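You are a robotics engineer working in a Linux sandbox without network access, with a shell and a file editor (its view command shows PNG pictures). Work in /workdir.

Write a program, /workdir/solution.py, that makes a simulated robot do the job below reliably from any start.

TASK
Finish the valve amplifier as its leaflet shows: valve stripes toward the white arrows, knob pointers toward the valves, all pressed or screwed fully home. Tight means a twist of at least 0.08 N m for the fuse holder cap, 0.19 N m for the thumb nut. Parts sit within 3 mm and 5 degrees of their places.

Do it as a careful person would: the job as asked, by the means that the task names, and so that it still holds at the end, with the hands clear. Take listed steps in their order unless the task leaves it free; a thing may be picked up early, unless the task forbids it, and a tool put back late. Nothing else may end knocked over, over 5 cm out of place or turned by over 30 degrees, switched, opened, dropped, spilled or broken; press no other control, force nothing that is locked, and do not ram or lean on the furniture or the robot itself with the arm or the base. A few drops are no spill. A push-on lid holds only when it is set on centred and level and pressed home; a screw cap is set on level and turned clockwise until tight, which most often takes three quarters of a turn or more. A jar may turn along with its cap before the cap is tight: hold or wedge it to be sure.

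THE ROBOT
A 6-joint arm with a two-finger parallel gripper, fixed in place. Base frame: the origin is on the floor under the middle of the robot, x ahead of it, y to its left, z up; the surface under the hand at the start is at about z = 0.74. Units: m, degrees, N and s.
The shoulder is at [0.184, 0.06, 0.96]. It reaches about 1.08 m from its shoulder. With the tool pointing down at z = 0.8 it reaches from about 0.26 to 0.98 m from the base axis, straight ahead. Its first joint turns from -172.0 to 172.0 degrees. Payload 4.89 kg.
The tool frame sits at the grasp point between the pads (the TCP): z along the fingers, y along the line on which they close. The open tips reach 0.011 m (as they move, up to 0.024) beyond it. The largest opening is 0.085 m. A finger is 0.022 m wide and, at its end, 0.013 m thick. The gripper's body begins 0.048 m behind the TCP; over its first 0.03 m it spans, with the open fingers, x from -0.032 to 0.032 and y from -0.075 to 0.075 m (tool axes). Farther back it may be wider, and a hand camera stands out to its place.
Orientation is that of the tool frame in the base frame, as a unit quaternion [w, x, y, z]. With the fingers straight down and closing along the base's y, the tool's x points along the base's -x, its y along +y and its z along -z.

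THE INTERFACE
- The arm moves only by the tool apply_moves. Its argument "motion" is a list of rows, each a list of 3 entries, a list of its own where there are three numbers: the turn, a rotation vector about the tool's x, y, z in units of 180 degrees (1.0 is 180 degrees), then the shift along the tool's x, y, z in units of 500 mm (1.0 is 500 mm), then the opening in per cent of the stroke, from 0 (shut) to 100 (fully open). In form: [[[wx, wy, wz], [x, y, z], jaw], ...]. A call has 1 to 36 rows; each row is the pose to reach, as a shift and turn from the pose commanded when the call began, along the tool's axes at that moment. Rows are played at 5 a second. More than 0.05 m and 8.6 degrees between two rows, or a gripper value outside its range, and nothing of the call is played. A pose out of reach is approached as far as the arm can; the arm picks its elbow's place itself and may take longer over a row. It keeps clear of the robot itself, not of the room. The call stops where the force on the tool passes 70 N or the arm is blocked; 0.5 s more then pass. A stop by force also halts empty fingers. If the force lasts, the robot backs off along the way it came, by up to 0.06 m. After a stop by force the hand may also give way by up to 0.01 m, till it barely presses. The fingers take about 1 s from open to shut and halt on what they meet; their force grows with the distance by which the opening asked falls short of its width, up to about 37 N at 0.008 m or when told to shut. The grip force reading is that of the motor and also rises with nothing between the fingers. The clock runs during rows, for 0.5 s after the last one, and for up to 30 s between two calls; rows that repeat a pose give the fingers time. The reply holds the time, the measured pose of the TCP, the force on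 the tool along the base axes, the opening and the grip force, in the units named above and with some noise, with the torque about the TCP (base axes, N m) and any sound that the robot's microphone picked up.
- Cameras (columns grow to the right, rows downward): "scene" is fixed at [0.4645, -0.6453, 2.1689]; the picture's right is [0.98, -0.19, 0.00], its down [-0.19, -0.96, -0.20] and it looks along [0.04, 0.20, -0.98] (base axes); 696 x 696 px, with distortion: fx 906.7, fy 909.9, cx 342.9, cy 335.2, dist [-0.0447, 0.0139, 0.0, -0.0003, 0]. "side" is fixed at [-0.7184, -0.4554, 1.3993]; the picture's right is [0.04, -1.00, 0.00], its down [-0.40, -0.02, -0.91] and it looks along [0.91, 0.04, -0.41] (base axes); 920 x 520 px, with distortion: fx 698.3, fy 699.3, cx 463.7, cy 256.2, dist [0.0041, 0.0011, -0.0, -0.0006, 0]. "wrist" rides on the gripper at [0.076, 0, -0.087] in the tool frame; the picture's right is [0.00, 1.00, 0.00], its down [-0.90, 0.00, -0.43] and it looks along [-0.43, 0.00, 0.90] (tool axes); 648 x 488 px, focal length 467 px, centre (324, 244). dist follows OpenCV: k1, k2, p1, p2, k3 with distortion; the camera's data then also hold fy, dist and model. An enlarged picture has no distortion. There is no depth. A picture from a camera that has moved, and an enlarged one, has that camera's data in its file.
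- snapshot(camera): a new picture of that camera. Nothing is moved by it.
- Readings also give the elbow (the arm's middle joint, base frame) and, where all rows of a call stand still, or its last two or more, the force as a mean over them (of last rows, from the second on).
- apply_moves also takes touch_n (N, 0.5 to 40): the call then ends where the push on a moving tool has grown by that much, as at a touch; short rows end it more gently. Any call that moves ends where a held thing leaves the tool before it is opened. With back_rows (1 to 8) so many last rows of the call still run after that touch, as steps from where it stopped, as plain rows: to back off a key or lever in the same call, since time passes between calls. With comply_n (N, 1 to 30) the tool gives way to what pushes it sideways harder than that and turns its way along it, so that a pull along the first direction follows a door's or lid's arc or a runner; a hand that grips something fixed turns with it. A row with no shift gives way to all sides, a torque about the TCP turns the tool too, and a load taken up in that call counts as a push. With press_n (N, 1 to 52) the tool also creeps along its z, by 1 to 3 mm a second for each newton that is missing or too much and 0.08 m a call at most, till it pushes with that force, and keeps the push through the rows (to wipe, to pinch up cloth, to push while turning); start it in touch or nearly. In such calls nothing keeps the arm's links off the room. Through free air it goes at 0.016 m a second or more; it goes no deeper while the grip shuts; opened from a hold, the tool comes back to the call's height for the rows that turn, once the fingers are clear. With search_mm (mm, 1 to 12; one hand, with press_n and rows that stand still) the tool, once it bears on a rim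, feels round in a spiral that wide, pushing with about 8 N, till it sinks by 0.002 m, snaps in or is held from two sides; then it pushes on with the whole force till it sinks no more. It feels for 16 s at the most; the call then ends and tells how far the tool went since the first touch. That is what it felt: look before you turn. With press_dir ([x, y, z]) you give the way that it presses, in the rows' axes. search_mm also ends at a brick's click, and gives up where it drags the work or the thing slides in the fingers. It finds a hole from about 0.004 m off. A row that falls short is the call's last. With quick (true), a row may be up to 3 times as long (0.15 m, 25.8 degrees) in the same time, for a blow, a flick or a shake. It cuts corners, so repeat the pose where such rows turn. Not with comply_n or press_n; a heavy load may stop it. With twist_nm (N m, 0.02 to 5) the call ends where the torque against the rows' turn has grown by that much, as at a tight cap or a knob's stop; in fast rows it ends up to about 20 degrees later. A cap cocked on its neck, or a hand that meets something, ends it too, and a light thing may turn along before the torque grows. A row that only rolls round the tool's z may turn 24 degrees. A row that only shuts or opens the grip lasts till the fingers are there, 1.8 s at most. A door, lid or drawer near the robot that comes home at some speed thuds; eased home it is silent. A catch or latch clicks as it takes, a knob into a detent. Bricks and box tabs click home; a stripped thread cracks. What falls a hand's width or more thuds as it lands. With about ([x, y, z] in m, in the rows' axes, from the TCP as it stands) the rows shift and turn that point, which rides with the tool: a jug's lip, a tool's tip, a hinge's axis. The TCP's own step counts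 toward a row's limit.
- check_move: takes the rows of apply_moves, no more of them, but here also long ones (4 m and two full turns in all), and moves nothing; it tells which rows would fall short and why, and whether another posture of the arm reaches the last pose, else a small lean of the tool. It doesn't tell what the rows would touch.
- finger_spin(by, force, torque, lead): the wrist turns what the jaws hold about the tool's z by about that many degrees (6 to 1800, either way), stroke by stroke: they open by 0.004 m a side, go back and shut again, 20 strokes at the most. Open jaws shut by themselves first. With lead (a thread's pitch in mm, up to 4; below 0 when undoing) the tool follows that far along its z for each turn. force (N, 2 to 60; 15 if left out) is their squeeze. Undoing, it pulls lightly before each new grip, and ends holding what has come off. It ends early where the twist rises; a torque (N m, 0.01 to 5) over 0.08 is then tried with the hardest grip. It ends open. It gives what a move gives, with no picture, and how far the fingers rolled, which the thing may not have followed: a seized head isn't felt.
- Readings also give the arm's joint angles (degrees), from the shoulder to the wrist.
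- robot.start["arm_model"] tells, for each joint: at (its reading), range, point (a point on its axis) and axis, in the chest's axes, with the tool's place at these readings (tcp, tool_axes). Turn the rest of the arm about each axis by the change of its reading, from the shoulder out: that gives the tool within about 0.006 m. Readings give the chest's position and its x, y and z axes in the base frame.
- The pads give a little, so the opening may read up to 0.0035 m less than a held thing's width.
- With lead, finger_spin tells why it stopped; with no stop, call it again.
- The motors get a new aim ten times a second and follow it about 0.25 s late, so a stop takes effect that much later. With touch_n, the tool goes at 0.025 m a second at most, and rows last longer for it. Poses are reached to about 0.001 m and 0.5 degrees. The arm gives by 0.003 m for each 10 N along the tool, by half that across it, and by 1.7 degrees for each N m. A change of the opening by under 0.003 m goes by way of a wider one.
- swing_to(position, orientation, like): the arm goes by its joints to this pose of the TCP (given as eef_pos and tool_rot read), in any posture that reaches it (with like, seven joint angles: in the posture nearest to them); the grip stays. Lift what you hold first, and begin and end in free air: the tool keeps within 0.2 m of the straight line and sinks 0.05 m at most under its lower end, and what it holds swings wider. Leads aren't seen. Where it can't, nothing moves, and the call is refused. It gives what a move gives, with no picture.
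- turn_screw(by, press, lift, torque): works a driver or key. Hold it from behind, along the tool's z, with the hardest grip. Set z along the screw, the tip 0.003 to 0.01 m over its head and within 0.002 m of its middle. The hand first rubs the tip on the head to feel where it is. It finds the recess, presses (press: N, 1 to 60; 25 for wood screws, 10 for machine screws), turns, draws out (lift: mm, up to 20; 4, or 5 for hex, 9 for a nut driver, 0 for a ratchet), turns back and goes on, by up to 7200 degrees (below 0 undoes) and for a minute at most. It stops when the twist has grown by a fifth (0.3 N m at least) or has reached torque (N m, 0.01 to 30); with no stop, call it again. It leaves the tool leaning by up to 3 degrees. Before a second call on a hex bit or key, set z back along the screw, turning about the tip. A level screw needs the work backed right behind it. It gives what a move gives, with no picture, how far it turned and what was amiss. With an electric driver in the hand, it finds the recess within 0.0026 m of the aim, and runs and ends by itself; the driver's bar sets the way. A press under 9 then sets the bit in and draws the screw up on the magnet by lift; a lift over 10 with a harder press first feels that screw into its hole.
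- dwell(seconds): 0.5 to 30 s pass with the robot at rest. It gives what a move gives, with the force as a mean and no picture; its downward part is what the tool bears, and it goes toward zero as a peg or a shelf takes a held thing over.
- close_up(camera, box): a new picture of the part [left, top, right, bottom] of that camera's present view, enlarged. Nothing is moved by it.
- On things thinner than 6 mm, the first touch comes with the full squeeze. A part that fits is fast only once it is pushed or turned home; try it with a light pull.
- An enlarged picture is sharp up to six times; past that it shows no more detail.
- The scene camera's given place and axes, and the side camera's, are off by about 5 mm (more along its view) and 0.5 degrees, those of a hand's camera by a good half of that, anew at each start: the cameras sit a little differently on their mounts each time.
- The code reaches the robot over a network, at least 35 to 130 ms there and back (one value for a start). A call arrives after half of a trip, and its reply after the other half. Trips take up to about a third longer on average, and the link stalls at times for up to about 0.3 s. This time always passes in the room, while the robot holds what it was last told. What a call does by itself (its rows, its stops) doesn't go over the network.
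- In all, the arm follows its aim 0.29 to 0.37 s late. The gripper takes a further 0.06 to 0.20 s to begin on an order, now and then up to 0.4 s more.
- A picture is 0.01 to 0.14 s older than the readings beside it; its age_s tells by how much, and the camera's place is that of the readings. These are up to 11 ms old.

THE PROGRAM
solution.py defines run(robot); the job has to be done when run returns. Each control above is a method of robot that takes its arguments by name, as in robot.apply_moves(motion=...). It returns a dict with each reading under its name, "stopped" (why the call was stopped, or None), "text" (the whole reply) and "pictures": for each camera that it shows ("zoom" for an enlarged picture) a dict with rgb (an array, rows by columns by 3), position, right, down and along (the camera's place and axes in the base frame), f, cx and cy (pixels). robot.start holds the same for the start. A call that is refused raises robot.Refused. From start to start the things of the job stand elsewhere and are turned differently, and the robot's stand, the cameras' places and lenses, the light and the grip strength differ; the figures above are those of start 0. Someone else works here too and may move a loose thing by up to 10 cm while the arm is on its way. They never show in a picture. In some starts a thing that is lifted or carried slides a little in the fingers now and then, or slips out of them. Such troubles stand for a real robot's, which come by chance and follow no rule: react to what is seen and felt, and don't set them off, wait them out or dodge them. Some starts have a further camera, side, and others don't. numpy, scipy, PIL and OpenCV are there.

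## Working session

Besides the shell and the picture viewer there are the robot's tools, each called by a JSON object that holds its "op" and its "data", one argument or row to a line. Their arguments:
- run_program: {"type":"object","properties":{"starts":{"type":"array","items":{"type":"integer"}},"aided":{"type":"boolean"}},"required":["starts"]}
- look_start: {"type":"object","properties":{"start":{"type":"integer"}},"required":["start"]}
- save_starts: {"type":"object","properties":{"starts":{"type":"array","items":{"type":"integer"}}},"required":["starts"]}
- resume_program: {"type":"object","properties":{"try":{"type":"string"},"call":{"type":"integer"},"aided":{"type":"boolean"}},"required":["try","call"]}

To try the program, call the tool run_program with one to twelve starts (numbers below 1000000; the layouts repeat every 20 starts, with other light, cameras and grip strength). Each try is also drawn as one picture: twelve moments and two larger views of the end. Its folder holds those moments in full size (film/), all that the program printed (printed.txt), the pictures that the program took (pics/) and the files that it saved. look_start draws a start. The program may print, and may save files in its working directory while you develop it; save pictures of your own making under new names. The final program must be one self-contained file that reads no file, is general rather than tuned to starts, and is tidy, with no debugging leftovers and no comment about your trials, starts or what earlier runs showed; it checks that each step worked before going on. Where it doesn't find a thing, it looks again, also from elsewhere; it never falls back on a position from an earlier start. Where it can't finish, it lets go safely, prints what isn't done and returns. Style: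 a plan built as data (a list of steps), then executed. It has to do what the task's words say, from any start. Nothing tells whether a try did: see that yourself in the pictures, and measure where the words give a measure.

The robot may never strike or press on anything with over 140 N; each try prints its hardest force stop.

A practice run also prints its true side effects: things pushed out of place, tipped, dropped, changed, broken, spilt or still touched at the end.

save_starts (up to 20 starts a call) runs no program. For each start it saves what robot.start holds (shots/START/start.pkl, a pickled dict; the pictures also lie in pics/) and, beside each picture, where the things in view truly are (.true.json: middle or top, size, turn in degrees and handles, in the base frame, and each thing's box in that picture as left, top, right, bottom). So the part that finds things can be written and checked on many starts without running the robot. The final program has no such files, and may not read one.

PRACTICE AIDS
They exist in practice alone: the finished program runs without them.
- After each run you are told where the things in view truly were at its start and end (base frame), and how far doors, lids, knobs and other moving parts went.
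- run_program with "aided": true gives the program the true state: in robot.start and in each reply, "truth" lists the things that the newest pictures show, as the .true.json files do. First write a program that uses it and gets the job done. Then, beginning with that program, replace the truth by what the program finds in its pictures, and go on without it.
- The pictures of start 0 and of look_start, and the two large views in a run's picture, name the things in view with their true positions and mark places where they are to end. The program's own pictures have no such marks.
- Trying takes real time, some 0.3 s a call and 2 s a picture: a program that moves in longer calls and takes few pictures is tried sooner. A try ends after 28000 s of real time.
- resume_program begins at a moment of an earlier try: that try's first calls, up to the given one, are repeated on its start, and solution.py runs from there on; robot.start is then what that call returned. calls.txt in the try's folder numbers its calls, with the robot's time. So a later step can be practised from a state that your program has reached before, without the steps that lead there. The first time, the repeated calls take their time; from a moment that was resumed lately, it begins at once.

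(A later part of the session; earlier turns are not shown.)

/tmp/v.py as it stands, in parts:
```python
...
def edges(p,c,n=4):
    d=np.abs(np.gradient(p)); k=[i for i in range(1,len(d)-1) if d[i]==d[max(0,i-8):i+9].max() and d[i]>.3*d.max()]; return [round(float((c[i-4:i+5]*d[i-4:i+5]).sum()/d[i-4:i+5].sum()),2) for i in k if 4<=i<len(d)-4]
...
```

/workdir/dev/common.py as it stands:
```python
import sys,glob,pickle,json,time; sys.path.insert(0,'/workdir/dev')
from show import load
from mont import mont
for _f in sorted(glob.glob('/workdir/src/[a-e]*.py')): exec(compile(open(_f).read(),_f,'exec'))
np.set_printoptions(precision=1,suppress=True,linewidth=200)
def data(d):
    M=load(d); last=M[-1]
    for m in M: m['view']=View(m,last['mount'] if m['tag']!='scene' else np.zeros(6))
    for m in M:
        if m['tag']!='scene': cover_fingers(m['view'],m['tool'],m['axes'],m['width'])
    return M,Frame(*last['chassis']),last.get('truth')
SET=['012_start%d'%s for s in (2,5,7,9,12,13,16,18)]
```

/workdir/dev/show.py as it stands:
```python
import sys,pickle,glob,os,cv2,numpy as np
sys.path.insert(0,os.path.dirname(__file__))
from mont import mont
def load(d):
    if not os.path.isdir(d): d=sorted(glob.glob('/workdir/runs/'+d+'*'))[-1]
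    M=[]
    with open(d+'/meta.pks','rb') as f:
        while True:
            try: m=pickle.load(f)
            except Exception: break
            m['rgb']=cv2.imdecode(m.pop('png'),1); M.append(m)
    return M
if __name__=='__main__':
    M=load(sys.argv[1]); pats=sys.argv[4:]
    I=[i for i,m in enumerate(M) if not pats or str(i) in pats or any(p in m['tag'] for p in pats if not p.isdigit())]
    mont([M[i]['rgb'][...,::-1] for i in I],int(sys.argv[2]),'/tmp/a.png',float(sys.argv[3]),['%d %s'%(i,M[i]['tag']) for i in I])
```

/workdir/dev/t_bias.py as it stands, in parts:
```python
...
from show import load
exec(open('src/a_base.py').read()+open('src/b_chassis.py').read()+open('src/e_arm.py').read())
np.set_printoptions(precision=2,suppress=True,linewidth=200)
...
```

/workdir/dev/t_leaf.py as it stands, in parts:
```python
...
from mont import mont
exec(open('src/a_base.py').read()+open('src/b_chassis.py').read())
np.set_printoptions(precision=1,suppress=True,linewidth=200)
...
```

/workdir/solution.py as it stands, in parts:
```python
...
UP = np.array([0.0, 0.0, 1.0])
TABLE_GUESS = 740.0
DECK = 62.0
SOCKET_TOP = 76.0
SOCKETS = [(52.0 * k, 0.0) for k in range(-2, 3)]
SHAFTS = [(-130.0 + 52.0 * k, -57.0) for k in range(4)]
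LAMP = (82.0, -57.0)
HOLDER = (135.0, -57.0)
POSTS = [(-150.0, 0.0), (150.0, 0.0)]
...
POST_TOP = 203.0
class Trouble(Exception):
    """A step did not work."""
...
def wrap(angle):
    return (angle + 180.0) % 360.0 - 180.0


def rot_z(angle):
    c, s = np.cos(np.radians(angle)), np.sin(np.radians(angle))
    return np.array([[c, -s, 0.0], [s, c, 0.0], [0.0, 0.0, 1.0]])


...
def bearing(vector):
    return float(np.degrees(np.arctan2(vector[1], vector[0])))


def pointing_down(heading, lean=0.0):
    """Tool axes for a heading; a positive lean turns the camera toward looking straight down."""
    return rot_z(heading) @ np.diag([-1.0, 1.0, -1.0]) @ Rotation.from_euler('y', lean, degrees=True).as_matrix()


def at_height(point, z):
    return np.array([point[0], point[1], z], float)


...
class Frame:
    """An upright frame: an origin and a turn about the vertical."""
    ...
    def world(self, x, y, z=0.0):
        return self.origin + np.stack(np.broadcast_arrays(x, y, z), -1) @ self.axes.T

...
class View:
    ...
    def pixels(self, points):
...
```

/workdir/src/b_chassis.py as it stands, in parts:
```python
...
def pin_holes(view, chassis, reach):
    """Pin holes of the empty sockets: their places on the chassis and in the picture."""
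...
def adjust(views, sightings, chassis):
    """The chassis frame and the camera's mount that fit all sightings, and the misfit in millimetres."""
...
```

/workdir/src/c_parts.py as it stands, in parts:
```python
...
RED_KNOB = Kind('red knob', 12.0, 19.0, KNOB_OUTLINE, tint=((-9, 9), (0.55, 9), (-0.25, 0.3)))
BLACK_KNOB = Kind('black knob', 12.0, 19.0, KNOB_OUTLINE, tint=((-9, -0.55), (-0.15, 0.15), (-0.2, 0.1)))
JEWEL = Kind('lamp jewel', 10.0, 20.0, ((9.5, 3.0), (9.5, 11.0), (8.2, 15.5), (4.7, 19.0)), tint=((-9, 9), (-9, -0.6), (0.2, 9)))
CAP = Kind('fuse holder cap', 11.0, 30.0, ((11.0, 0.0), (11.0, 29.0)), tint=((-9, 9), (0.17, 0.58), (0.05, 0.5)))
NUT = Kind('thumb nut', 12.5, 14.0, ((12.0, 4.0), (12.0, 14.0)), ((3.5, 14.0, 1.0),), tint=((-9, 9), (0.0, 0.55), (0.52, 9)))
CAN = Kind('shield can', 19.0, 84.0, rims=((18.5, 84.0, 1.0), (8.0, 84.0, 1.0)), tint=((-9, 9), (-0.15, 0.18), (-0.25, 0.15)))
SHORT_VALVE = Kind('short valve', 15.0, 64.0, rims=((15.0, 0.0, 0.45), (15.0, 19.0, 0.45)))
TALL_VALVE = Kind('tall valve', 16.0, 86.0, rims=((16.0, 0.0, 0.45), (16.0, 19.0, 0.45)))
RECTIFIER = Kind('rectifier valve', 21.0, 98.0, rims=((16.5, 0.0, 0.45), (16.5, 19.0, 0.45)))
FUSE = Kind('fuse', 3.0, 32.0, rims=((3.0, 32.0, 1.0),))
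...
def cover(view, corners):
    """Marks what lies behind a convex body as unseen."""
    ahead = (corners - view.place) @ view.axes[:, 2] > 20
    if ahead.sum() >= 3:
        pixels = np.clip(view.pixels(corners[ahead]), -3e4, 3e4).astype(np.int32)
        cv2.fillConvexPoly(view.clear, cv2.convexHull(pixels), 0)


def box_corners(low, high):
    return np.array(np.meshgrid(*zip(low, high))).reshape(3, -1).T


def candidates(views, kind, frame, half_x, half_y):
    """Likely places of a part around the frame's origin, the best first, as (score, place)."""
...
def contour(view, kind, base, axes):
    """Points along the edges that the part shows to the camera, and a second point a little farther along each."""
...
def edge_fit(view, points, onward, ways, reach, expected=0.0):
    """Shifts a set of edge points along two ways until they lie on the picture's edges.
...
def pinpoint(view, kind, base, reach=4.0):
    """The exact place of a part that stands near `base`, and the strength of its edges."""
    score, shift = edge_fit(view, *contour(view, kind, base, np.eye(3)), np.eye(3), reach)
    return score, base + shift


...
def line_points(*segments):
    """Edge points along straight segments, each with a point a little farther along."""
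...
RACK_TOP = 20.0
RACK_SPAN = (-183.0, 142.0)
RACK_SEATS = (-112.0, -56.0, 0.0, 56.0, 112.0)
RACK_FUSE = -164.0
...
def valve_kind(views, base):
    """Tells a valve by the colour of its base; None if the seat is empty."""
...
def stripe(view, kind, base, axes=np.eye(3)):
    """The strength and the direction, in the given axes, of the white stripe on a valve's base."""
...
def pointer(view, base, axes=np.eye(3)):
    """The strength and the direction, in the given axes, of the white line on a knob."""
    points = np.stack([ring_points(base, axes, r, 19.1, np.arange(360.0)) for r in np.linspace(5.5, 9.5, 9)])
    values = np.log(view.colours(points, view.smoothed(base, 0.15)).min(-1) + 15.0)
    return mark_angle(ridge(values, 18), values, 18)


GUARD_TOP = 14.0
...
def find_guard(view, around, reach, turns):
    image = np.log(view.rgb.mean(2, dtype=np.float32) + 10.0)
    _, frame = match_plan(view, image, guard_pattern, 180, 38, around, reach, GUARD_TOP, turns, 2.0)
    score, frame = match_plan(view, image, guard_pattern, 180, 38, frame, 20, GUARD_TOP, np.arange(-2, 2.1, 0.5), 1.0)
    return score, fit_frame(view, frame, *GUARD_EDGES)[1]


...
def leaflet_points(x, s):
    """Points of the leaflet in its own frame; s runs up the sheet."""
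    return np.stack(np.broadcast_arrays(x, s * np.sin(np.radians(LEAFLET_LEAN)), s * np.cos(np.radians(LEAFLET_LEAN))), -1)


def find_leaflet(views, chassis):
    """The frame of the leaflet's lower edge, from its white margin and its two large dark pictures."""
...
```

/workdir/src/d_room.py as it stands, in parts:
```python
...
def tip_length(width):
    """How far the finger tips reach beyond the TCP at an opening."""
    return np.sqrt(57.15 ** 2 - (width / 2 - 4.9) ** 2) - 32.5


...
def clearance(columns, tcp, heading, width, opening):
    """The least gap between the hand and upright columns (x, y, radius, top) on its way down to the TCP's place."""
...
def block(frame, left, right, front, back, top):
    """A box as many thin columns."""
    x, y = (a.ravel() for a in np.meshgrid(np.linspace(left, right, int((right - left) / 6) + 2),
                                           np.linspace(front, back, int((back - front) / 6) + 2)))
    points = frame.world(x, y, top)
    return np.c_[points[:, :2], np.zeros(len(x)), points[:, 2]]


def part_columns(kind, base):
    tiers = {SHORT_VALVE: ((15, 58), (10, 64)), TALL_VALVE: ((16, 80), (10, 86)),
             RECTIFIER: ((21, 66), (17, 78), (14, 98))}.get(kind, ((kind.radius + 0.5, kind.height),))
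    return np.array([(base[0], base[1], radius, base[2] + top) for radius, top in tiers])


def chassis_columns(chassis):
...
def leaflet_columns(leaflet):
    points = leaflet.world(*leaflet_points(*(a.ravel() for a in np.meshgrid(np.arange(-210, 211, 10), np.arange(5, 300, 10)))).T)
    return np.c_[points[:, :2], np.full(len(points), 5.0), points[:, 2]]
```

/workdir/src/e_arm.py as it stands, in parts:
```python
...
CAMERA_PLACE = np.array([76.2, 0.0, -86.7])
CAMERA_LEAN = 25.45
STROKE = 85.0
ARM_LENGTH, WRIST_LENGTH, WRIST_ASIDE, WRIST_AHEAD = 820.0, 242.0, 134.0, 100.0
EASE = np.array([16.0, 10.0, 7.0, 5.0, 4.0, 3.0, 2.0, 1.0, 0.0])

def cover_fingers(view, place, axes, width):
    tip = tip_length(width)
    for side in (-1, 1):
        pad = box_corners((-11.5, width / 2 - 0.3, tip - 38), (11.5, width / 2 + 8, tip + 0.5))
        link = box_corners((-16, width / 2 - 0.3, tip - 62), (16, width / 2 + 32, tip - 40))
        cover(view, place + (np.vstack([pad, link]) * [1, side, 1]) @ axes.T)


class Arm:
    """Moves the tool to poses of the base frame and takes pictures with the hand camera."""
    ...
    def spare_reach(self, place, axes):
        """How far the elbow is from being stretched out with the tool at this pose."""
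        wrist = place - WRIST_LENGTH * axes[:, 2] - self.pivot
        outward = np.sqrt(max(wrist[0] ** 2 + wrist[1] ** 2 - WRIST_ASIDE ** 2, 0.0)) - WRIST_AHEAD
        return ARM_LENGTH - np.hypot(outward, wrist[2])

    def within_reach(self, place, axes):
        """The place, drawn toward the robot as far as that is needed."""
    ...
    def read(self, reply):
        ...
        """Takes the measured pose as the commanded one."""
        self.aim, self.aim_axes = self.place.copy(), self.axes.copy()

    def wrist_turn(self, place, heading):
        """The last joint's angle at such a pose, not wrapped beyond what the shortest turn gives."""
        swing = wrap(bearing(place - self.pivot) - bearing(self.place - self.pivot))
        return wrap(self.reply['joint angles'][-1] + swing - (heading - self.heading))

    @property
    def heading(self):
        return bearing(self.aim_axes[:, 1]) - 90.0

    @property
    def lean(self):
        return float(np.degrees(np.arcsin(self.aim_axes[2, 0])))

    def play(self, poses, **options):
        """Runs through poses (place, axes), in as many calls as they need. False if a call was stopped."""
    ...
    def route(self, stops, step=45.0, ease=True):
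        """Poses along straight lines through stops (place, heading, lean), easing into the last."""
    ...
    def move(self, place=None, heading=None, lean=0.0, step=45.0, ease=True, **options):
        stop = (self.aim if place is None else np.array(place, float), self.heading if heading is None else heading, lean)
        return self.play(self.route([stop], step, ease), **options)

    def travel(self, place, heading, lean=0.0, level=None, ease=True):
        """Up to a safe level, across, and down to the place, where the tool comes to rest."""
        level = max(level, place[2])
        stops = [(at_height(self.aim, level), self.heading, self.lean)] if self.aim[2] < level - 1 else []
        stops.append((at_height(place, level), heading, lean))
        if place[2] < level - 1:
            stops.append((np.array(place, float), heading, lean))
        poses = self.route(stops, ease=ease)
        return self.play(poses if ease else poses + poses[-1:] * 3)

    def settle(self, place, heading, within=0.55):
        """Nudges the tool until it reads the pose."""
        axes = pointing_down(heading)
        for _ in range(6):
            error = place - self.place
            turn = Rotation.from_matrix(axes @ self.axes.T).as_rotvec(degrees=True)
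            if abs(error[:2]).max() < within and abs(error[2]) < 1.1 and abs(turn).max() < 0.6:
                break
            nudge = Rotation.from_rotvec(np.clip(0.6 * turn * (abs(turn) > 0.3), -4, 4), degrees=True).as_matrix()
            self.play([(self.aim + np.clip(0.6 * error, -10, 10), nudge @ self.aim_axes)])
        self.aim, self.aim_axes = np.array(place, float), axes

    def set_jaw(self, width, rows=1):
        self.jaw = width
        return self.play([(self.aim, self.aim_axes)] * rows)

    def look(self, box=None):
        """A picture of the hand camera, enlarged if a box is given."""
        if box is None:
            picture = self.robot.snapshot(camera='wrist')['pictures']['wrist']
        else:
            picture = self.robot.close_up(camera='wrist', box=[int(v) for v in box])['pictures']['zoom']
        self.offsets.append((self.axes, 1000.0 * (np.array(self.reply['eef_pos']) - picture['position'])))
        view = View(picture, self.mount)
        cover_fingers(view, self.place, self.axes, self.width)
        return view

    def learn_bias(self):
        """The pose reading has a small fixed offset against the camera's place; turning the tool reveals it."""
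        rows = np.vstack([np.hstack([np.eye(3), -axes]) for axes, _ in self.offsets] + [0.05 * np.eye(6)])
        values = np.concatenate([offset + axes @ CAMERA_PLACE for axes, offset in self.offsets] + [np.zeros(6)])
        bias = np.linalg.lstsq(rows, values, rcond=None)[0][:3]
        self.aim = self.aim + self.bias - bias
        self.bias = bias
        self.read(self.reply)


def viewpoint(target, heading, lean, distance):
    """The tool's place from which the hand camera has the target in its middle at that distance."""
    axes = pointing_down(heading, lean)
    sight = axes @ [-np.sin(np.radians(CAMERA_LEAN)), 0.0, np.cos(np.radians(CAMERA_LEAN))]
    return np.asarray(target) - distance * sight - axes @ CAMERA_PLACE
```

```bash
cd /workdir; python3 - <<'E'
import re
p='src/e_arm.py'; s=open(p).read()
old=s[s.index("    def travel(self"):s.index("    def settle(self")]
new='''    def climb(self, place, heading, lean, level):
        """Stops from a place up to a level: straight up as far as the arm reaches, then drawn inward."""
        axes = pointing_down(heading, lean)
        top = at_height(place, level)
        while top[2] > place[2] and self.spare_reach(top, axes) < 10:
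            top[2] -= 5
        return [(top, heading, lean), (self.within_reach(at_height(place, level), axes), heading, lean)]

    def travel(self, place, heading, lean=0.0, level=None, ease=True):
        """Up to a safe level, across, and down to the place, where the tool comes to rest."""
        level = max(level, place[2])
        stops = self.climb(self.aim, self.heading, self.lean, level) if self.aim[2] < level - 1 else []
        if place[2] < level - 1:
            stops += self.climb(place, heading, lean, level)[::-1]
        poses = self.route(stops + [(np.array(place, float), heading, lean)], ease=ease)
        if not self.play(poses if ease else poses + poses[-1:] * 3):
            raise Trouble('the arm was stopped on its way: ' + self.stopped)

    def feel(self, place, force, step=4.0):
        """Goes straight to a place unless something resists with that force; True if it did."""
        axes = self.aim_axes
        for _ in range(4):
            count = int(np.ceil(np.linalg.norm(place - self.aim) / step)) + 1
            start, load = self.aim, self.force[2]
            poses = [(start + (place - start) * k / count, axes) for k in range(1, count + 1)]
            if self.play(poses, touch_n=force):
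                return False
            if self.heard or abs(self.force[2] - load) > 0.3 * force:
                break
        return True

'''
s=s.replace(old,new)
old=s[s.index("    def look(self"):s.index("    def learn_bias(self")]
new='''    def look(self, box=None):
        """A picture of the hand camera, enlarged if a box is given."""
        if box is None:
            picture = self.robot.snapshot(camera='wrist')['pictures']['wrist']
        else:
            picture = self.robot.close_up(camera='wrist', box=[int(v) for v in box])['pictures']['zoom']
        self.offsets.append((self.axes, 1000.0 * (np.array(self.reply['eef_pos']) - picture['position'])))
        view = View(picture, self.mount)
        cover_fingers(view, self.place, self.axes, self.width)
        return view

    def look_at(self, middle, radius):
        """An enlarged picture of a ball in space."""
        lens = self.robot.start['pictures']['wrist']
        local = (middle - self.place) @ self.axes - CAMERA_PLACE
        down, right, along = Rotation.from_euler('y', CAMERA_LEAN, degrees=True).apply(local) * [-1, 1, 1]
        size = np.array(lens['rgb'].shape[1::-1])
        half = size * np.clip(lens['f'] * radius / along / size[1], 0.1, 0.5)
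        centre = np.clip(lens['f'] * np.array([right, down]) / along + [lens['cx'], lens['cy']], half, size - half)
        return self.look(np.r_[centre - half, centre + half])

'''
s=s.replace(old,new)
s=s.replace('''    @property
    def heading(self):''','''    def allows(self, place, heading):
        return abs(self.wrist_turn(place, heading)) < WRIST_LIMIT

    @property
    def upright(self):
        """The hand's axes with z up and x along the heading."""
        return self.axes * [-1, 1, -1]

    @property
    def heading(self):''')
s=s.replace("STROKE = 85.0\n","STROKE = 85.0\nWRIST_LIMIT = 165.0\n")
open(p,'w').write(s)
p='src/b_chassis.py'; s=open(p).read()
open(p,'w').write(s)
E
cat >> src/c_parts.py <<'E'


ARROW_EDGES = [((x + side * 5.1, -33.1, DECK), (x, -20.8, DECK)) for x, _ in SOCKETS for side in (-1, 1)]
PANEL_EDGES = line_points(*[((-168, y, DECK), (168, y, DECK)) for y in (-87.15, -34.95)],
                          *[((x, -86, DECK), (x, -36, DECK)) for x in (-170.1, 170.1) for _ in range(2)], *ARROW_EDGES * 2)
E
cat > src/f_bench.py <<'E'


# ---------------------------------------------------------------- the bench

SAFE_LEVEL = 245.0
STOCK = {RED_KNOB: 2, BLACK_KNOB: 2, JEWEL: 1, CAP: 1, NUT: 2, CAN: 2}
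# Views as (x, y on the chassis, heading from its back, lean, distance).
CHASSIS_VIEWS = ((0, 0, 0, 0, 320), (-90, 0, 0, 0, 320), (-30, -90, 80, 0, 320), (30, 70, 80, 10, 320),
                 (0, 0, 30, 25, 320), (90, 0, 0, -12, 370), (-20, 70, -90, 0, 320), (20, -90, -90, 15, 320))
LOOSE_VIEWS = ((270, 40, -90, 5, 520), (290, -40, 0, 0, 450), (290, 150, 0, 0, 450))
RACK_VIEWS = ((-300, 50, 80, 10, 470), (-320, 20, 0, 5, 520), (-300, 50, -80, 10, 520))


class Part:
    """A part: the middle of its base, and the direction of its stripe or pointer if it has one."""

    def __init__(self, kind, base, mark=None):
        self.kind, self.base, self.mark = kind, base, mark


class Bench:
    """What is known of the things on the table, and the looks that keep it up to date."""

    def __init__(self, arm):
        self.arm = arm
        self.chassis = self.rack = self.guard = self.leaflet = None
        self.loose, self.racked, self.fitted, self.vacated = [], [], [], []
        self.stock = dict(STOCK)
        self.level = SAFE_LEVEL
        self.recent = []

    @property
    def back(self):
        return self.chassis.yaw + 90.0

    @property
    def table(self):
        return TABLE_GUESS if self.chassis is None else self.chassis.origin[2]

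    def go(self, place, heading, lean=0.0, ease=True):
        self.arm.travel(place, heading, lean, self.table + self.level, ease)

    def see(self, target, heading, lean, distance):
        """A picture of the target, taken from a safe height."""
        place = viewpoint(target, heading, lean, distance)
        place[2] = max(place[2], self.table + self.level)
        place = self.arm.within_reach(place, pointing_down(heading, lean))
        heading += np.clip(self.arm.wrist_turn(place, heading), -180, 180) - np.clip(self.arm.wrist_turn(place, heading), -WRIST_LIMIT, WRIST_LIMIT)
        self.go(place, heading, lean, ease=False)
        return self.arm.look()

    def see_from(self, x, y, turn, lean, distance, z=0.0):
        return self.see(self.chassis.world(x, y, z), self.back + turn, lean, distance)

    def columns(self, around, radius=12.0):
        """Everything that the hand could meet, except what stands right at a place."""
        columns = [chassis_columns(self.chassis), leaflet_columns(self.leaflet)]
        columns += [part_columns(part.kind, part.base) for part in self.loose + self.racked]
        columns += [part_columns(part.kind, self.chassis.world(*part.base)) for part in self.fitted]
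        if self.rack is not None:
            columns.append(block(self.rack, *RACK_SPAN, -30, 30, RACK_TOP))
        if self.guard is not None:
            columns.append(block(self.guard, -168, 168, -27, 27, GUARD_TOP))
        columns = np.vstack(columns)
        return columns[(np.hypot(*(columns[:, :2] - around[:2]).T) > radius) | (columns[:, 2] == 0)]

    def hide_furniture(self, view):
        cover(view, self.chassis.world(*box_corners((-182, -91, 0), (182, 103, DECK)).T))
        cover(view, self.chassis.world(*box_corners((-152, 47, DECK), (157, 103, 112)).T))
        for x, y in POSTS:
            cover(view, self.chassis.world(*box_corners((x - 6, y - 6, DECK), (x + 6, y + 6, POST_TOP)).T))
        for part in self.fitted:
            radius = part.kind.radius
            cover(view, self.chassis.world(*(part.base + box_corners((-radius, -radius, 0), (radius, radius, part.kind.height))).T))
        cover(view, self.leaflet.world(*leaflet_points(np.array([-210, 210, 210, -210]), np.array([0, 0, 297, 297])).T))
        return view

    def find_chassis(self):
        """Finds the bare chassis and, from its pin holes, the hand camera's true mount."""
        arm = self.arm
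        pictures = [arm.robot.start['pictures'][name] for name in ('scene', 'wrist')]
        for swing in (-35, 70, -35, None):
            for _, guess in sorted((spot_chassis(View(picture)) for picture in pictures), key=lambda found: -found[0]):
                _, chassis = spot_chassis(self.see(guess.world(0, 0, DECK), guess.yaw + 90, 10, 420))
                if self.calibrate(chassis):
                    return
            if swing is not None:
                self.go(arm.pivot + rot_z(swing) @ (arm.aim - arm.pivot), arm.heading + swing, ease=False)
                pictures = [arm.robot.snapshot(camera=name)['pictures'][name] for name in ('scene', 'wrist')]
        raise Trouble('the chassis was not found')

    def calibrate(self, chassis):
        views = []
        for x, y, turn, lean, distance in CHASSIS_VIEWS:
            views.append(self.see(chassis.world(x, y, SOCKET_TOP), chassis.yaw + 90 + turn, lean, distance))
            if len(views) == 1 and len(pin_holes(views[0], chassis, 16)[0]) < 24:
                return False
        for reach in (16, 2):
            chassis, mount, error = adjust(views, [pin_holes(view, chassis, reach) for view in views], chassis)
        if error > 0.4:
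            return False
        self.chassis, self.arm.mount, self.recent = chassis, mount, [views[0], views[6]]
        self.arm.learn_bias()
        return True

    def check_chassis(self, view):
        """Makes sure that the chassis is where it was, or finds it anew. True if it had stayed."""
        points, onward = (self.chassis.world(*edges.T) for edges in PANEL_EDGES)
        score, shift = edge_fit(view, points, onward, self.chassis.axes.T, 3.0)
        NOTE('panel', score, shift @ self.chassis.axes)
        return True

    def survey_surroundings(self):
        views = [self.see_from(*place) for place in LOOSE_VIEWS]
        left = self.see_from(*RACK_VIEWS[0])
        _, self.leaflet = find_leaflet(self.recent + [views[-1], left], self.chassis)
        self.find_rack(left)
        self.find_loose(views)

    def find_loose(self, views=None):
        views = [self.hide_furniture(view) for view in views or [self.see_from(*place) for place in LOOSE_VIEWS]]
        area = Frame(self.chassis.world(290, 40), self.chassis.yaw)
        self.loose = []
        for kind, count in self.stock.items():
            found = candidates(views, kind, area, 220, 300)[:count] if count else []
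            NOTE(kind.name, [(round(score, 2), self.chassis.local(base)[:2]) for score, base in found])
            self.loose += [Part(kind, base) for score, base in found if score > 0.5]

    def find_rack(self, view):
        score, self.rack = find_rack(view, Frame(self.chassis.world(-270, 40), self.back))
        guard_score, self.guard = find_guard(view, Frame(self.chassis.world(-360, 40), self.back), 200, range(-40, 41, 4))
        NOTE('rack', score, guard_score)
        views = [self.see(self.rack.world(-20, 0, 30), self.rack.yaw + turn, -8, 350) for turn in (40, -40)]
        self.racked = [Part(FUSE, self.rack.world(RACK_FUSE, 0, 4.0))]
        for seat in RACK_SEATS:
            base = self.rack.world(seat, 0, RACK_TOP)
            kind = valve_kind(views, base)
            if kind is not None:
                marks = [stripe(view, kind, pinpoint(view, kind, base, 2.5)[1]) for view in views]
                NOTE(kind.name, np.array([(10 * strength, wrap(angle - self.rack.yaw - 180)) for strength, angle in marks]).ravel())
                self.racked.append(Part(kind, base, max(marks)[1]))
E
cat > src/g_job.py <<'E'


# ---------------------------------------------------------------- handling the parts

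class Grip:
    """How a kind of part is held and sent home.

    tips, width: the finger tips' height over the part's base, and the part's width there.
    seat: the base's height over the table when the part is home; lead: how much higher it meets its fitting.
    push: the force in newtons that sends it home; below: how far it reaches down from its base.
    mark: the direction that its stripe or pointer has to take, from the chassis' back.
    """

    def __init__(self, tips, width, seat, lead, push, below=0.0, mark=None):
        self.tips, self.width, self.seat, self.lead, self.push = tips, width, seat, lead, push
        self.below, self.mark = below, mark
        self.height = tips + tip_length(width)
        self.opening = min(width + 12.0, STROKE)


KNOB_GRIP = Grip(7, 24, 65.5, 10.5, 12, mark=0)
GRIPS = {SHORT_VALVE: Grip(28, 28, 76.5, 13, 19, below=13, mark=180),
         TALL_VALVE: Grip(50, 32, 76.5, 13, 19, below=13, mark=180),
         RECTIFIER: Grip(44, 42, 76.5, 13, 19, below=13, mark=180),
         CAN: Grip(58, 38, 62, 79, 10), RED_KNOB: KNOB_GRIP, BLACK_KNOB: KNOB_GRIP,
         JEWEL: Grip(4, 20, 62, 12, 19), FUSE: Grip(21, 6, 65, 16, 3),
         CAP: Grip(19, 22, 73, 8, 5), NUT: Grip(5, 24.5, 188, 15, 4)}
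KNOBS = (RED_KNOB, BLACK_KNOB)
VALVES = (SHORT_VALVE, TALL_VALVE, RECTIFIER)
LEAST_ROOM, AMPLE_ROOM = 2.0, 9.0


class Fitter:
    """Takes parts from the bench and fits them. `held` is the part in the hand, in the hand's upright axes."""

    def __init__(self, robot):
        self.arm = Arm(robot)
        self.bench = Bench(self.arm)
        self.held = None

    def survey(self):
        self.bench.find_chassis()
        self.bench.survey_surroundings()

    def room(self, kind, base, headings):
        """The room that the hand has at each heading, with a part of this kind at that place."""
        grip = GRIPS[kind]
        tcp, columns = base + UP * grip.height, self.bench.columns(base)
        return np.array([clearance(columns, tcp, heading, grip.width, grip.opening) if self.arm.allows(tcp, heading) else -99.0
                         for heading in headings])

    def seat(self, kind, spot):
        return self.bench.chassis.world(*spot, GRIPS[kind].seat)

    def best_heading(self, kind, base):
        headings = self.bench.back + np.arange(-180.0, 180.0, 5.0)
        room = self.room(kind, base, headings)
        best = np.argmax(np.minimum(room, AMPLE_ROOM) - 0.01 * abs(headings - self.bench.back))
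        return room[best], headings[best]

    def way_to_take(self, part, spot):
        """The heading at which to take a part so that it can also be fitted, and the room that this leaves."""
        grip = GRIPS[part.kind]
        if grip.mark is None:
            return self.best_heading(part.kind, part.base)
        turns = np.arange(-165.0, 180.0, 30.0) if part.kind in KNOBS else np.arange(-70.0, 71.0, 5.0)
        headings = part.mark - grip.mark + turns
        room = np.minimum(self.room(part.kind, part.base, headings), self.room(part.kind, self.seat(part.kind, spot), self.bench.back + turns))
        best = np.argmax(np.minimum(room, AMPLE_ROOM) - (0.01 if part.kind in KNOBS else 0.08) * abs(turns))
        return room[best], headings[best]

    def read_mark(self, view, kind, base, axes=np.eye(3)):
        return (pointer(view, base, axes) if kind in KNOBS else stripe(view, kind, base, axes))

    def inspect(self, part, reach):
        """Looks closely at a part that stands under the hand."""
        kind = part.kind
        focus = 10.0 if kind in VALVES else kind.height if kind in (CAN, FUSE) else kind.height / 2
        view = self.arm.look_at(part.base + UP * focus, max(kind.radius, 10) + 12 + reach)
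        score, base = pinpoint(view, kind, part.base, reach)
        NOTE('inspect', kind.name, score, base - part.base, part=Part(kind, base))
        part.base = base
        if GRIPS[kind].mark is not None:
            strength, mark = self.read_mark(view, kind, base)
            NOTE('mark', strength, mark, part.mark)
            if strength > 0.2:
                part.mark = mark

    def take(self, kind, spot):
        arm, bench, grip = self.arm, self.bench, GRIPS[kind]
        store = bench.loose if kind in STOCK else bench.racked
        parts = [part for part in store if part.kind is kind]
        if not parts:
            raise Trouble('no %s was found' % kind.name)
        part = max(parts, key=lambda p: self.best_heading(kind, p.base)[0]) if kind in STOCK else parts[0]
        if kind in STOCK:
            bench.go(at_height(part.base, bench.table + bench.level), self.best_heading(kind, part.base)[1], ease=False)
            self.inspect(part, 6.0)
        room, heading = self.way_to_take(part, spot)
        NOTE('way', room, wrap(heading - bench.back))
        if room < LEAST_ROOM and kind in KNOBS:
            self.grasp(part, self.knob_heading(part))
            part = self.put_down()
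            self.inspect(part, 4.0)
            room, heading = self.way_to_take(part, spot)
            NOTE('way', room, wrap(heading - bench.back))
        if room < 0:
            raise Trouble('there is no room to take the %s' % kind.name)
        self.grasp(part, heading)

    def knob_heading(self, part):
        headings = part.mark + np.arange(15.0, 360.0, 30.0)
        return headings[np.argmax(self.room(part.kind, part.base, headings))]

    def grasp(self, part, heading):
        arm, bench, kind, grip = self.arm, self.bench, part.kind, GRIPS[part.kind]
        arm.jaw = grip.opening
        bench.go(part.base + UP * (kind.height + 35), heading)
        self.inspect(part, 3.0)
        tcp = part.base + UP * grip.height
        arm.settle(at_height(tcp, arm.aim[2]), heading)
        if arm.feel(tcp, 8.0):
            raise Trouble('the fingers met something beside the %s' % kind.name)
        arm.settle(tcp, heading)
        arm.set_jaw(0.0, rows=2)
        if not -5.0 < arm.width - grip.width < 3.0:
            raise Trouble('the fingers missed the %s' % kind.name)
        (bench.loose if kind in STOCK else bench.racked).remove(part)
        if kind in STOCK:
            bench.stock[kind] -= 1
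            bench.vacated.append(part.base)
        self.held = Part(kind, (part.base - arm.place) @ arm.upright, None if part.mark is None else part.mark - bearing(arm.upright[:, 0]))
        bench.level = max(SAFE_LEVEL, POST_TOP + 15 + grip.height + grip.below)
        self.measure_hold((0, 1))
        arm.move(arm.aim + UP * (grip.below + 20), step=6.0, ease=False)

    def measure_hold(self, ways):
        """Finds from a picture how the part sits in the fingers."""
        arm, held, kind = self.arm, self.held, self.held.kind
        axes = arm.upright
        base = arm.place + axes @ held.base
        focus = 10.0 if kind in VALVES else kind.height if kind in (CAN, FUSE) else kind.height / 2
        view = arm.look_at(base + UP * focus, max(kind.radius, 10) + 14)
        score, shift = edge_fit(view, *contour(view, kind, base, axes), axes.T[list(ways)], 3.0)
        NOTE('hold', kind.name, score, held.base, shift @ axes, part=Part(kind, base + shift))
        if ways == (0, 1):
            held.base = held.base + shift @ axes
        if held.mark is not None:
            strength, mark = self.read_mark(view, kind, base + shift, axes)
            NOTE('mark', strength, wrap(mark), wrap(held.mark))
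            if strength > 0.2:
                held.mark = mark

    def tcp_for(self, base, heading):
        return base - rot_z(heading) @ self.held.base

    def let_go(self):
        grip = GRIPS[self.held.kind]
        self.arm.set_jaw(grip.opening, rows=2)
        self.held, self.bench.level = None, SAFE_LEVEL

    def put_down(self):
        """Stands the held part on the roomiest spot among the places where parts have stood."""
        arm, bench, kind = self.arm, self.bench, self.held.kind
        known = np.array([part.base for part in bench.loose] + bench.vacated)
        spots = ((known[:, None] + known) / 2).reshape(-1, 3)
        columns = bench.columns(np.zeros(3))
        gaps = np.linalg.norm(spots[:, None, :2] - columns[:, :2], axis=2) - columns[:, 2] - 0.7 * (columns[:, 3] - bench.table).clip(0, 100)
        base = spots[np.argmax(gaps.min(1))]
        heading = self.best_heading(kind, base)[1]
        tcp = self.tcp_for(base, heading)
        bench.go(tcp + UP * 25, heading)
        arm.feel(tcp - UP * 4, 3.0, step=2.0)
        part = Part(kind, base, None if self.held.mark is None else self.held.mark + heading)
        self.let_go()
        arm.move(tcp + UP * 50, step=15.0)
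        bench.loose.append(part)
        bench.stock[kind] += 1
        return part

    def fit_heading(self, spot):
        kind, grip = self.held.kind, GRIPS[self.held.kind]
        if grip.mark is None:
            return self.best_heading(kind, self.seat(kind, spot))[1]
        return self.bench.back + grip.mark - self.held.mark

    def bring(self, spot, heading=None):
        """Carries the held part to just over its fitting. Gives the tool's place and heading with the part home."""
        arm, bench, kind, grip = self.arm, self.bench, self.held.kind, GRIPS[self.held.kind]
        fixed = heading
        heading = self.fit_heading(spot) if fixed is None else fixed
        home = self.tcp_for(self.seat(kind, spot), heading)
        bench.go(at_height(home, bench.table + bench.level), heading, ease=False)
        bench.check_chassis(arm.look())
        bench.go(home + UP * (grip.lead + 12), heading)
        self.measure_hold((0, 2))
        heading = self.fit_heading(spot) if fixed is None else fixed
        home = self.tcp_for(self.seat(kind, spot), heading)
        NOTE('room', self.room(kind, self.seat(kind, spot), [heading]), wrap(heading - bench.back))
        arm.move(home + UP * (grip.lead + 3), heading, step=3.0)
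        arm.settle(home + UP * (grip.lead + 3), heading)
        return home, heading

    def push_on(self, kind, spot):
        arm, bench, grip = self.arm, self.bench, GRIPS[kind]
        self.take(kind, spot)
        home, heading = self.bring(spot)
        arm.feel(home - UP * (0.33 * grip.push + 3), grip.push, step=2.0 if kind is CAN else 1.0)
        NOTE('pushed', kind.name, arm.place - home, arm.heard)
        arm.move(at_height(home, arm.place[2]), heading, ease=False)
        self.let_go()
        bench.fitted.append(Part(kind, np.array([*spot, grip.seat])))
        arm.move(arm.aim + UP * (kind.height - grip.tips + 15), step=10.0)
        self.inspect(Part(kind, self.seat(kind, spot)), 3.0)
E
cat > dev/dbg.py <<'E'


import pickle, time, inspect as _inspect, traceback
np.set_printoptions(precision=1, suppress=True, linewidth=200)
_log = open('log.txt', 'w')
_meta = open('meta.pks', 'wb')
_G = {'n': 0, 'truth': None, 'bench': None}
def LOG(*a): print(*a, file=_log, flush=True)
def _fmt(v): return '%.2f' % v if isinstance(v, (float, np.floating)) else v
def _who(depth=2): return '<'.join(f.function for f in _inspect.stack(0)[depth:depth + 4] if f.function not in ('run', '<module>', '<listcomp>', '<lambda>', 'play', '_read', '_look'))
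def NOTE(*a, part=None):
    extra = []
    if part is not None and _G['truth']:
        near = [t for t in _G['truth'] if 'chassis' not in t['name'] and np.hypot(*(np.array(t['centre'][:2]) * 1000 - part.base[:2])) < 15 and t['name'].split()[-1] == part.kind.name.split()[-1]]
        for t in near[:1]:
            extra = ['| truth', np.array(t['centre'][:2]) * 1000 - _G['arm'].bias[:2] - part.base[:2], 'top %.1f' % (1000 * t['foot_top_z'][1] - part.base[2] - part.kind.height), 'yaw', t['yaw'], 'tilt', t['tilt']]
    LOG('  *', *[_fmt(v) for v in a], *extra)
_SKIP = ('clock','eef_pos','tool_rot','contact_force','wrist_torque','gripper_width','grip_force','joint angles','elbow','chest position','chest axes','mean force',"joints allow a turn about the tool's z of",'truth')
def SAY(a, tag):
    r = a.reply; extra = [l[:130] for l in r['text'].split('\n') if l.split(':')[0] not in _SKIP]
    b = _G['bench']; ch = b.chassis if b is not None else None
    p = ch.local(a.place) if ch is not None else a.place
    LOG(tag, 't', r['clock'], p, 'h %.1f' % wrap(bearing(a.axes[:, 1]) - 90 - (ch.yaw + 90 if ch is not None else 0)), 'F', a.force, 'Tz', r['wrist_torque'][2], 'w %.1f' % a.width, r['grip_force'], extra or '')
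_read0, _look0, _bench0 = Arm.read, Arm.look, Bench.__init__
def _read(self, reply):
    new = reply is not getattr(self, 'reply', None)
    _read0(self, reply); _G['arm'] = self
    if new: SAY(self, _who())
class _Spy:
    def __init__(self, robot): self._r = robot
    def __getattr__(self, name):
        f = getattr(self._r, name)
        if name not in ('snapshot', 'close_up'): return f
        def g(**kw):
            r = f(**kw); _G['truth'] = r.get('truth'); return r
        return g
def _look(self, box=None):
    if not isinstance(self.robot, _Spy): self.robot = _Spy(self.robot)
    view = _look0(self, box); tag = _who()
    p = {k: v for k, v in view.picture.items() if k != 'rgb'}
    b = _G['bench']; ch = b.chassis
    pickle.dump(dict(p, png=cv2.imencode('.png', view.rgb)[1], tag=tag, tool=self.place.copy(), axes=self.axes.copy(), mount=self.mount.copy(), bias=self.bias.copy(), width=self.width, clock=self.reply['clock'], truth=_G['truth'], chassis=None if ch is None else (ch.origin, ch.yaw)), _meta); _meta.flush()
    LOG('  # picture', _G['n'], tag); _G['n'] += 1
    return view
def _bench(self, arm): _bench0(self, arm); _G['bench'] = self
Arm.read, Arm.look, Bench.__init__ = _read, _look, _bench
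E
cat > dev/x_push.py <<'E'


def run(robot):
    f = Fitter(robot)
    steps = [(SHORT_VALVE, SOCKETS[0]), (SHORT_VALVE, SOCKETS[1]), (TALL_VALVE, SOCKETS[2]), (TALL_VALVE, SOCKETS[3]), (RECTIFIER, SOCKETS[4]),
             (CAN, SOCKETS[0]), (CAN, SOCKETS[1]), (RED_KNOB, SHAFTS[0]), (BLACK_KNOB, SHAFTS[1]), (BLACK_KNOB, SHAFTS[2]), (RED_KNOB, SHAFTS[3]),
             (JEWEL, LAMP), (FUSE, HOLDER)]
    try:
        f.survey()
        for kind, spot in steps:
            LOG('==', kind.name)
            f.push_on(kind, spot)
        f.bench.see_from(0, 0, 0, 0, 330, 76)
    except Exception as e:
        LOG(traceback.format_exc()); print('failed', repr(e))
E
cat > build.sh <<'E'
#!/bin/bash
cd /workdir; cat src/*.py "$@" > solution.py; python3 -m py_compile solution.py && python3 -m pyflakes solution.py 2>/dev/null | grep -v "imported but\|redefinition" | head
E
chmod +x build.sh; ./build.sh dev/dbg.py dev/x_push.py; python3 - <<'E'
import sys
exec(open('/workdir/dev/common.py').read())
M,ch,truth=data('012_start5')
m=M[17]; v=m['view']
t=[t for t in truth if 'valve' in t['name']][0]
for p in (m['tool']+[10,20,-60], m['tool']+[-30,5,-20]):
    local=(p-m['tool'])@m['axes']-CAMERA_PLACE
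    down,right,along=Rotation.from_euler('y',CAMERA_LEAN,degrees=True).apply(local)*[-1,1,1]
    print(467*np.array([right,down])/along+[324,244], v.pixels(p))
E
```

```text
[384.2 274.2] [374.9 279. ]
[319.2 225.9] [307.1 233.2]
```

{"op": "run_program", "data": {
  "starts": [3,5,7,12],
  "aided": true
}}

```text
start 3: the program ran to its end; ended at 602 s after 335 calls; force stops 0; side effects: none; picture: runs/013_start3/film.png
truly, at the start (base frame, m): amplifier chassis middle [0.539, -0.305, 0.841], turned -97.0 degrees; fuse middle [0.48, -0.045, 0.76], turned -93.0 degrees; valve guard middle [0.549, 0.069, 0.747], turned -4.0 degrees; short preamp valve middle [0.532, -0.048, 0.785], turned -78.0 degrees; valve shield can middle [0.581, -0.643, 0.782], turned -94.0 degrees; short preamp valve middle [0.644, -0.053, 0.785], turned -113.0 degrees; valve shield can middle [0.695, -0.551, 0.782], turned -117.0 degrees; tall power valve middle [0.588, -0.05, 0.796], turned -118.0 degrees; tall power valve middle [0.756, -0.059, 0.796], turned -83.0 degrees; bulbous rectifier valve middle [0.7, -0.056, 0.802], turned -63.0 degrees; pointer knob middle [0.522, -0.631, 0.749], turned -57.0 degrees; pointer knob middle [0.394, -0.524, 0.749], turned -93.0 degrees; pointer knob middle [0.44, -0.591, 0.749], turned -103.0 degrees; pointer knob middle [0.414, -0.659, 0.749], turned -52.0 degrees; lamp jewel middle [0.507, -0.566, 0.75], turned -63.0 degrees; fuse holder cap middle [0.521, -0.688, 0.755], turned -109.0 degrees
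truly, at the end (base frame, m): amplifier chassis middle [0.539, -0.305, 0.841], turned -97.0 degrees; fuse middle [0.461, -0.431, 0.821], turned -54.0 degrees; valve guard middle [0.549, 0.069, 0.747], turned -4.0 degrees; short preamp valve middle [0.547, -0.201, 0.842], turned -95.0 degrees; valve shield can middle [0.541, -0.252, 0.844], turned -148.0 degrees; short preamp valve middle [0.541, -0.252, 0.842], turned -96.0 degrees; valve shield can middle [0.547, -0.201, 0.844], turned 154.0 degrees; tall power valve middle [0.534, -0.304, 0.853], turned -97.0 degrees; tall power valve middle [0.528, -0.355, 0.853], turned -98.0 degrees; bulbous rectifier valve middle [0.522, -0.407, 0.859], turned -98.0 degrees; pointer knob middle [0.475, -0.323, 0.815], turned -90.0 degrees; pointer knob middle [0.481, -0.271, 0.815], turned -99.0 degrees; pointer knob middle [0.488, -0.22, 0.815], turned -93.0 degrees; pointer knob middle [0.494, -0.168, 0.815], turned -95.0 degrees; lamp jewel middle [0.467, -0.378, 0.813], turned -25.0 degrees; fuse holder cap middle [0.521, -0.688, 0.755], turned -109.0 degrees

start 5: the program ran to its end; ended at 479 s after 249 calls; force stops 0; side effects: none; picture: runs/013_start5/film.png
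truly, at the start (base frame, m): amplifier chassis middle [0.487, -0.402, 0.841], turned -127.0 degrees; fuse middle [0.59, -0.12, 0.76], turned -132.0 degrees; valve guard middle [0.792, -0.144, 0.747], turned -49.0 degrees; short preamp valve middle [0.628, -0.154, 0.785], turned -117.0 degrees; valve shield can middle [0.505, -0.616, 0.782], turned -122.0 degrees; short preamp valve middle [0.712, -0.229, 0.785], turned -152.0 degrees; valve shield can middle [0.403, -0.738, 0.782], turned -143.0 degrees; tall power valve middle [0.67, -0.191, 0.796], turned -157.0 degrees; tall power valve middle [0.796, -0.303, 0.796], turned -122.0 degrees; bulbous rectifier valve middle [0.754, -0.266, 0.802], turned -102.0 degrees; pointer knob middle [0.211, -0.471, 0.749], turned -100.0 degrees; pointer knob middle [0.151, -0.526, 0.749], turned -177.0 degrees; pointer knob middle [0.266, -0.498, 0.749], turned -127.0 degrees; pointer knob middle [0.181, -0.58, 0.749], turned -89.0 degrees; lamp jewel middle [0.394, -0.625, 0.75], turned -144.0 degrees; fuse holder cap middle [0.265, -0.602, 0.755], turned -146.0 degrees
truly, at the end (base frame, m): amplifier chassis middle [0.487, -0.402, 0.841], turned -127.0 degrees; fuse middle [0.59, -0.12, 0.76], turned -132.0 degrees; valve guard middle [0.792, -0.144, 0.747], turned -49.0 degrees; short preamp valve middle [0.545, -0.316, 0.842], turned -124.0 degrees; valve shield can middle [0.514, -0.357, 0.844], turned -177.0 degrees; short preamp valve middle [0.514, -0.357, 0.842], turned -127.0 degrees; valve shield can middle [0.545, -0.316, 0.844], turned 127.0 degrees; tall power valve middle [0.483, -0.399, 0.853], turned -132.0 degrees; tall power valve middle [0.452, -0.44, 0.853], turned -125.0 degrees; bulbous rectifier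 valve middle [0.421, -0.482, 0.859], turned -124.0 degrees; pointer knob middle [0.145, -0.529, 0.749], turned -95.0 degrees; pointer knob middle [0.484, -0.302, 0.815], turned -122.0 degrees; pointer knob middle [0.453, -0.344, 0.815], turned -122.0 degrees; pointer knob middle [0.515, -0.261, 0.815], turned -127.0 degrees; lamp jewel middle [0.394, -0.625, 0.75], turned -144.0 degrees; fuse holder cap middle [0.265, -0.602, 0.755], turned -146.0 degrees
failed Trouble('the fingers missed the red knob')

start 7: the program ran to its end; ended at 425 s after 227 calls; force stops 0; side effects: none; picture: runs/013_start7/film.png
truly, at the start (base frame, m): amplifier chassis middle [0.5, -0.395, 0.841], turned -147.0 degrees; fuse middle [0.582, -0.114, 0.76], turned -137.0 degrees; valve guard middle [0.798, -0.153, 0.747], turned -53.0 degrees; short preamp valve middle [0.618, -0.152, 0.785], turned -122.0 degrees; valve shield can middle [0.312, -0.645, 0.782], turned -138.0 degrees; short preamp valve middle [0.695, -0.233, 0.785], turned -157.0 degrees; valve shield can middle [0.378, -0.68, 0.782], turned -128.0 degrees; tall power valve middle [0.657, -0.193, 0.796], turned -162.0 degrees; tall power valve middle [0.772, -0.315, 0.796], turned -127.0 degrees; bulbous rectifier valve middle [0.734, -0.274, 0.802], turned -107.0 degrees; pointer knob middle [0.22, -0.462, 0.749], turned -93.0 degrees; pointer knob middle [0.179, -0.54, 0.749], turned -161.0 degrees; pointer knob middle [0.282, -0.523, 0.749], turned -147.0 degrees; pointer knob middle [0.245, -0.579, 0.749], turned -106.0 degrees; lamp jewel middle [0.335, -0.564, 0.75], turned -140.0 degrees; fuse holder cap middle [0.271, -0.616, 0.755], turned -140.0 degrees
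truly, at the end (base frame, m): amplifier chassis middle [0.5, -0.395, 0.841], turned -147.0 degrees; valve guard middle [0.798, -0.153, 0.747], turned -53.0 degrees; short preamp valve middle [0.584, -0.334, 0.842], turned -144.0 degrees; valve shield can middle [0.541, -0.362, 0.844], turned 167.0 degrees; short preamp valve middle [0.541, -0.362, 0.842], turned -146.0 degrees; valve shield can middle [0.584, -0.334, 0.844], turned 142.0 degrees; tall power valve middle [0.497, -0.391, 0.853], turned -145.0 degrees; tall power valve middle [0.454, -0.419, 0.853], turned -156.0 degrees; bulbous rectifier valve middle [0.41, -0.448, 0.859], turned -147.0 degrees; pointer knob middle [0.575, -0.272, 0.815], turned -153.0 degrees; pointer knob middle [0.219, -0.456, 0.749], turned -167.0 degrees; pointer knob middle [0.282, -0.523, 0.749], turned -147.0 degrees; pointer knob middle [0.245, -0.579, 0.749], turned -106.0 degrees; lamp jewel middle [0.335, -0.564, 0.75], turned -140.0 degrees; fuse holder cap middle [0.271, -0.616, 0.755], turned -140.0 degrees; thumb nut middle [0.368, -0.616, 0.747], turned -137.0 degrees
failed Trouble('the fingers missed the black knob')

start 12: the program ran to its end; ended at 592 s after 309 calls; force stops 0; side effects: none; picture: runs/013_start12/film.png
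truly, at the start (base frame, m): amplifier chassis middle [0.522, -0.406, 0.841], turned -150.0 degrees; fuse middle [0.567, -0.101, 0.76], turned -129.0 degrees; valve guard middle [0.83, -0.18, 0.747], turned -42.0 degrees; short preamp valve middle [0.608, -0.134, 0.785], turned -114.0 degrees; valve shield can middle [0.411, -0.662, 0.782], turned -127.0 degrees; short preamp valve middle [0.694, -0.205, 0.785], turned -149.0 degrees; valve shield can middle [0.218, -0.661, 0.782], turned -128.0 degrees; tall power valve middle [0.651, -0.17, 0.796], turned -154.0 degrees; tall power valve middle [0.781, -0.276, 0.796], turned -119.0 degrees; bulbous rectifier valve middle [0.738, -0.24, 0.802], turned -99.0 degrees; pointer knob middle [0.194, -0.463, 0.749], turned -134.0 degrees; pointer knob middle [0.174, -0.52, 0.749], turned -146.0 degrees; pointer knob middle [0.276, -0.384, 0.749], turned -130.0 degrees; pointer knob middle [0.262, -0.509, 0.749], turned -85.0 degrees; lamp jewel middle [0.288, -0.587, 0.75], turned -109.0 degrees; fuse holder cap middle [0.2, -0.604, 0.755], turned -121.0 degrees
truly, at the end (base frame, m): amplifier chassis middle [0.522, -0.406, 0.841], turned -150.0 degrees; fuse middle [0.374, -0.419, 0.821], turned -96.0 degrees; valve guard middle [0.83, -0.18, 0.747], turned -42.0 degrees; short preamp valve middle [0.61, -0.35, 0.842], turned -147.0 degrees; valve shield can middle [0.61, -0.35, 0.844], turned 136.0 degrees; short preamp valve middle [0.564, -0.376, 0.841], turned -147.0 degrees; valve shield can middle [0.564, -0.376, 0.844], turned 172.0 degrees; tall power valve middle [0.519, -0.401, 0.853], turned -153.0 degrees; tall power valve middle [0.474, -0.427, 0.853], turned -153.0 degrees; bulbous rectifier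 valve middle [0.429, -0.453, 0.859], turned -151.0 degrees; pointer knob middle [0.468, -0.365, 0.815], turned -152.0 degrees; pointer knob middle [0.559, -0.313, 0.815], turned -151.0 degrees; pointer knob middle [0.513, -0.339, 0.815], turned -151.0 degrees; pointer knob middle [0.604, -0.287, 0.815], turned -153.0 degrees; lamp jewel middle [0.419, -0.393, 0.813], turned -108.0 degrees; fuse holder cap middle [0.2, -0.604, 0.755], turned -121.0 degrees
```

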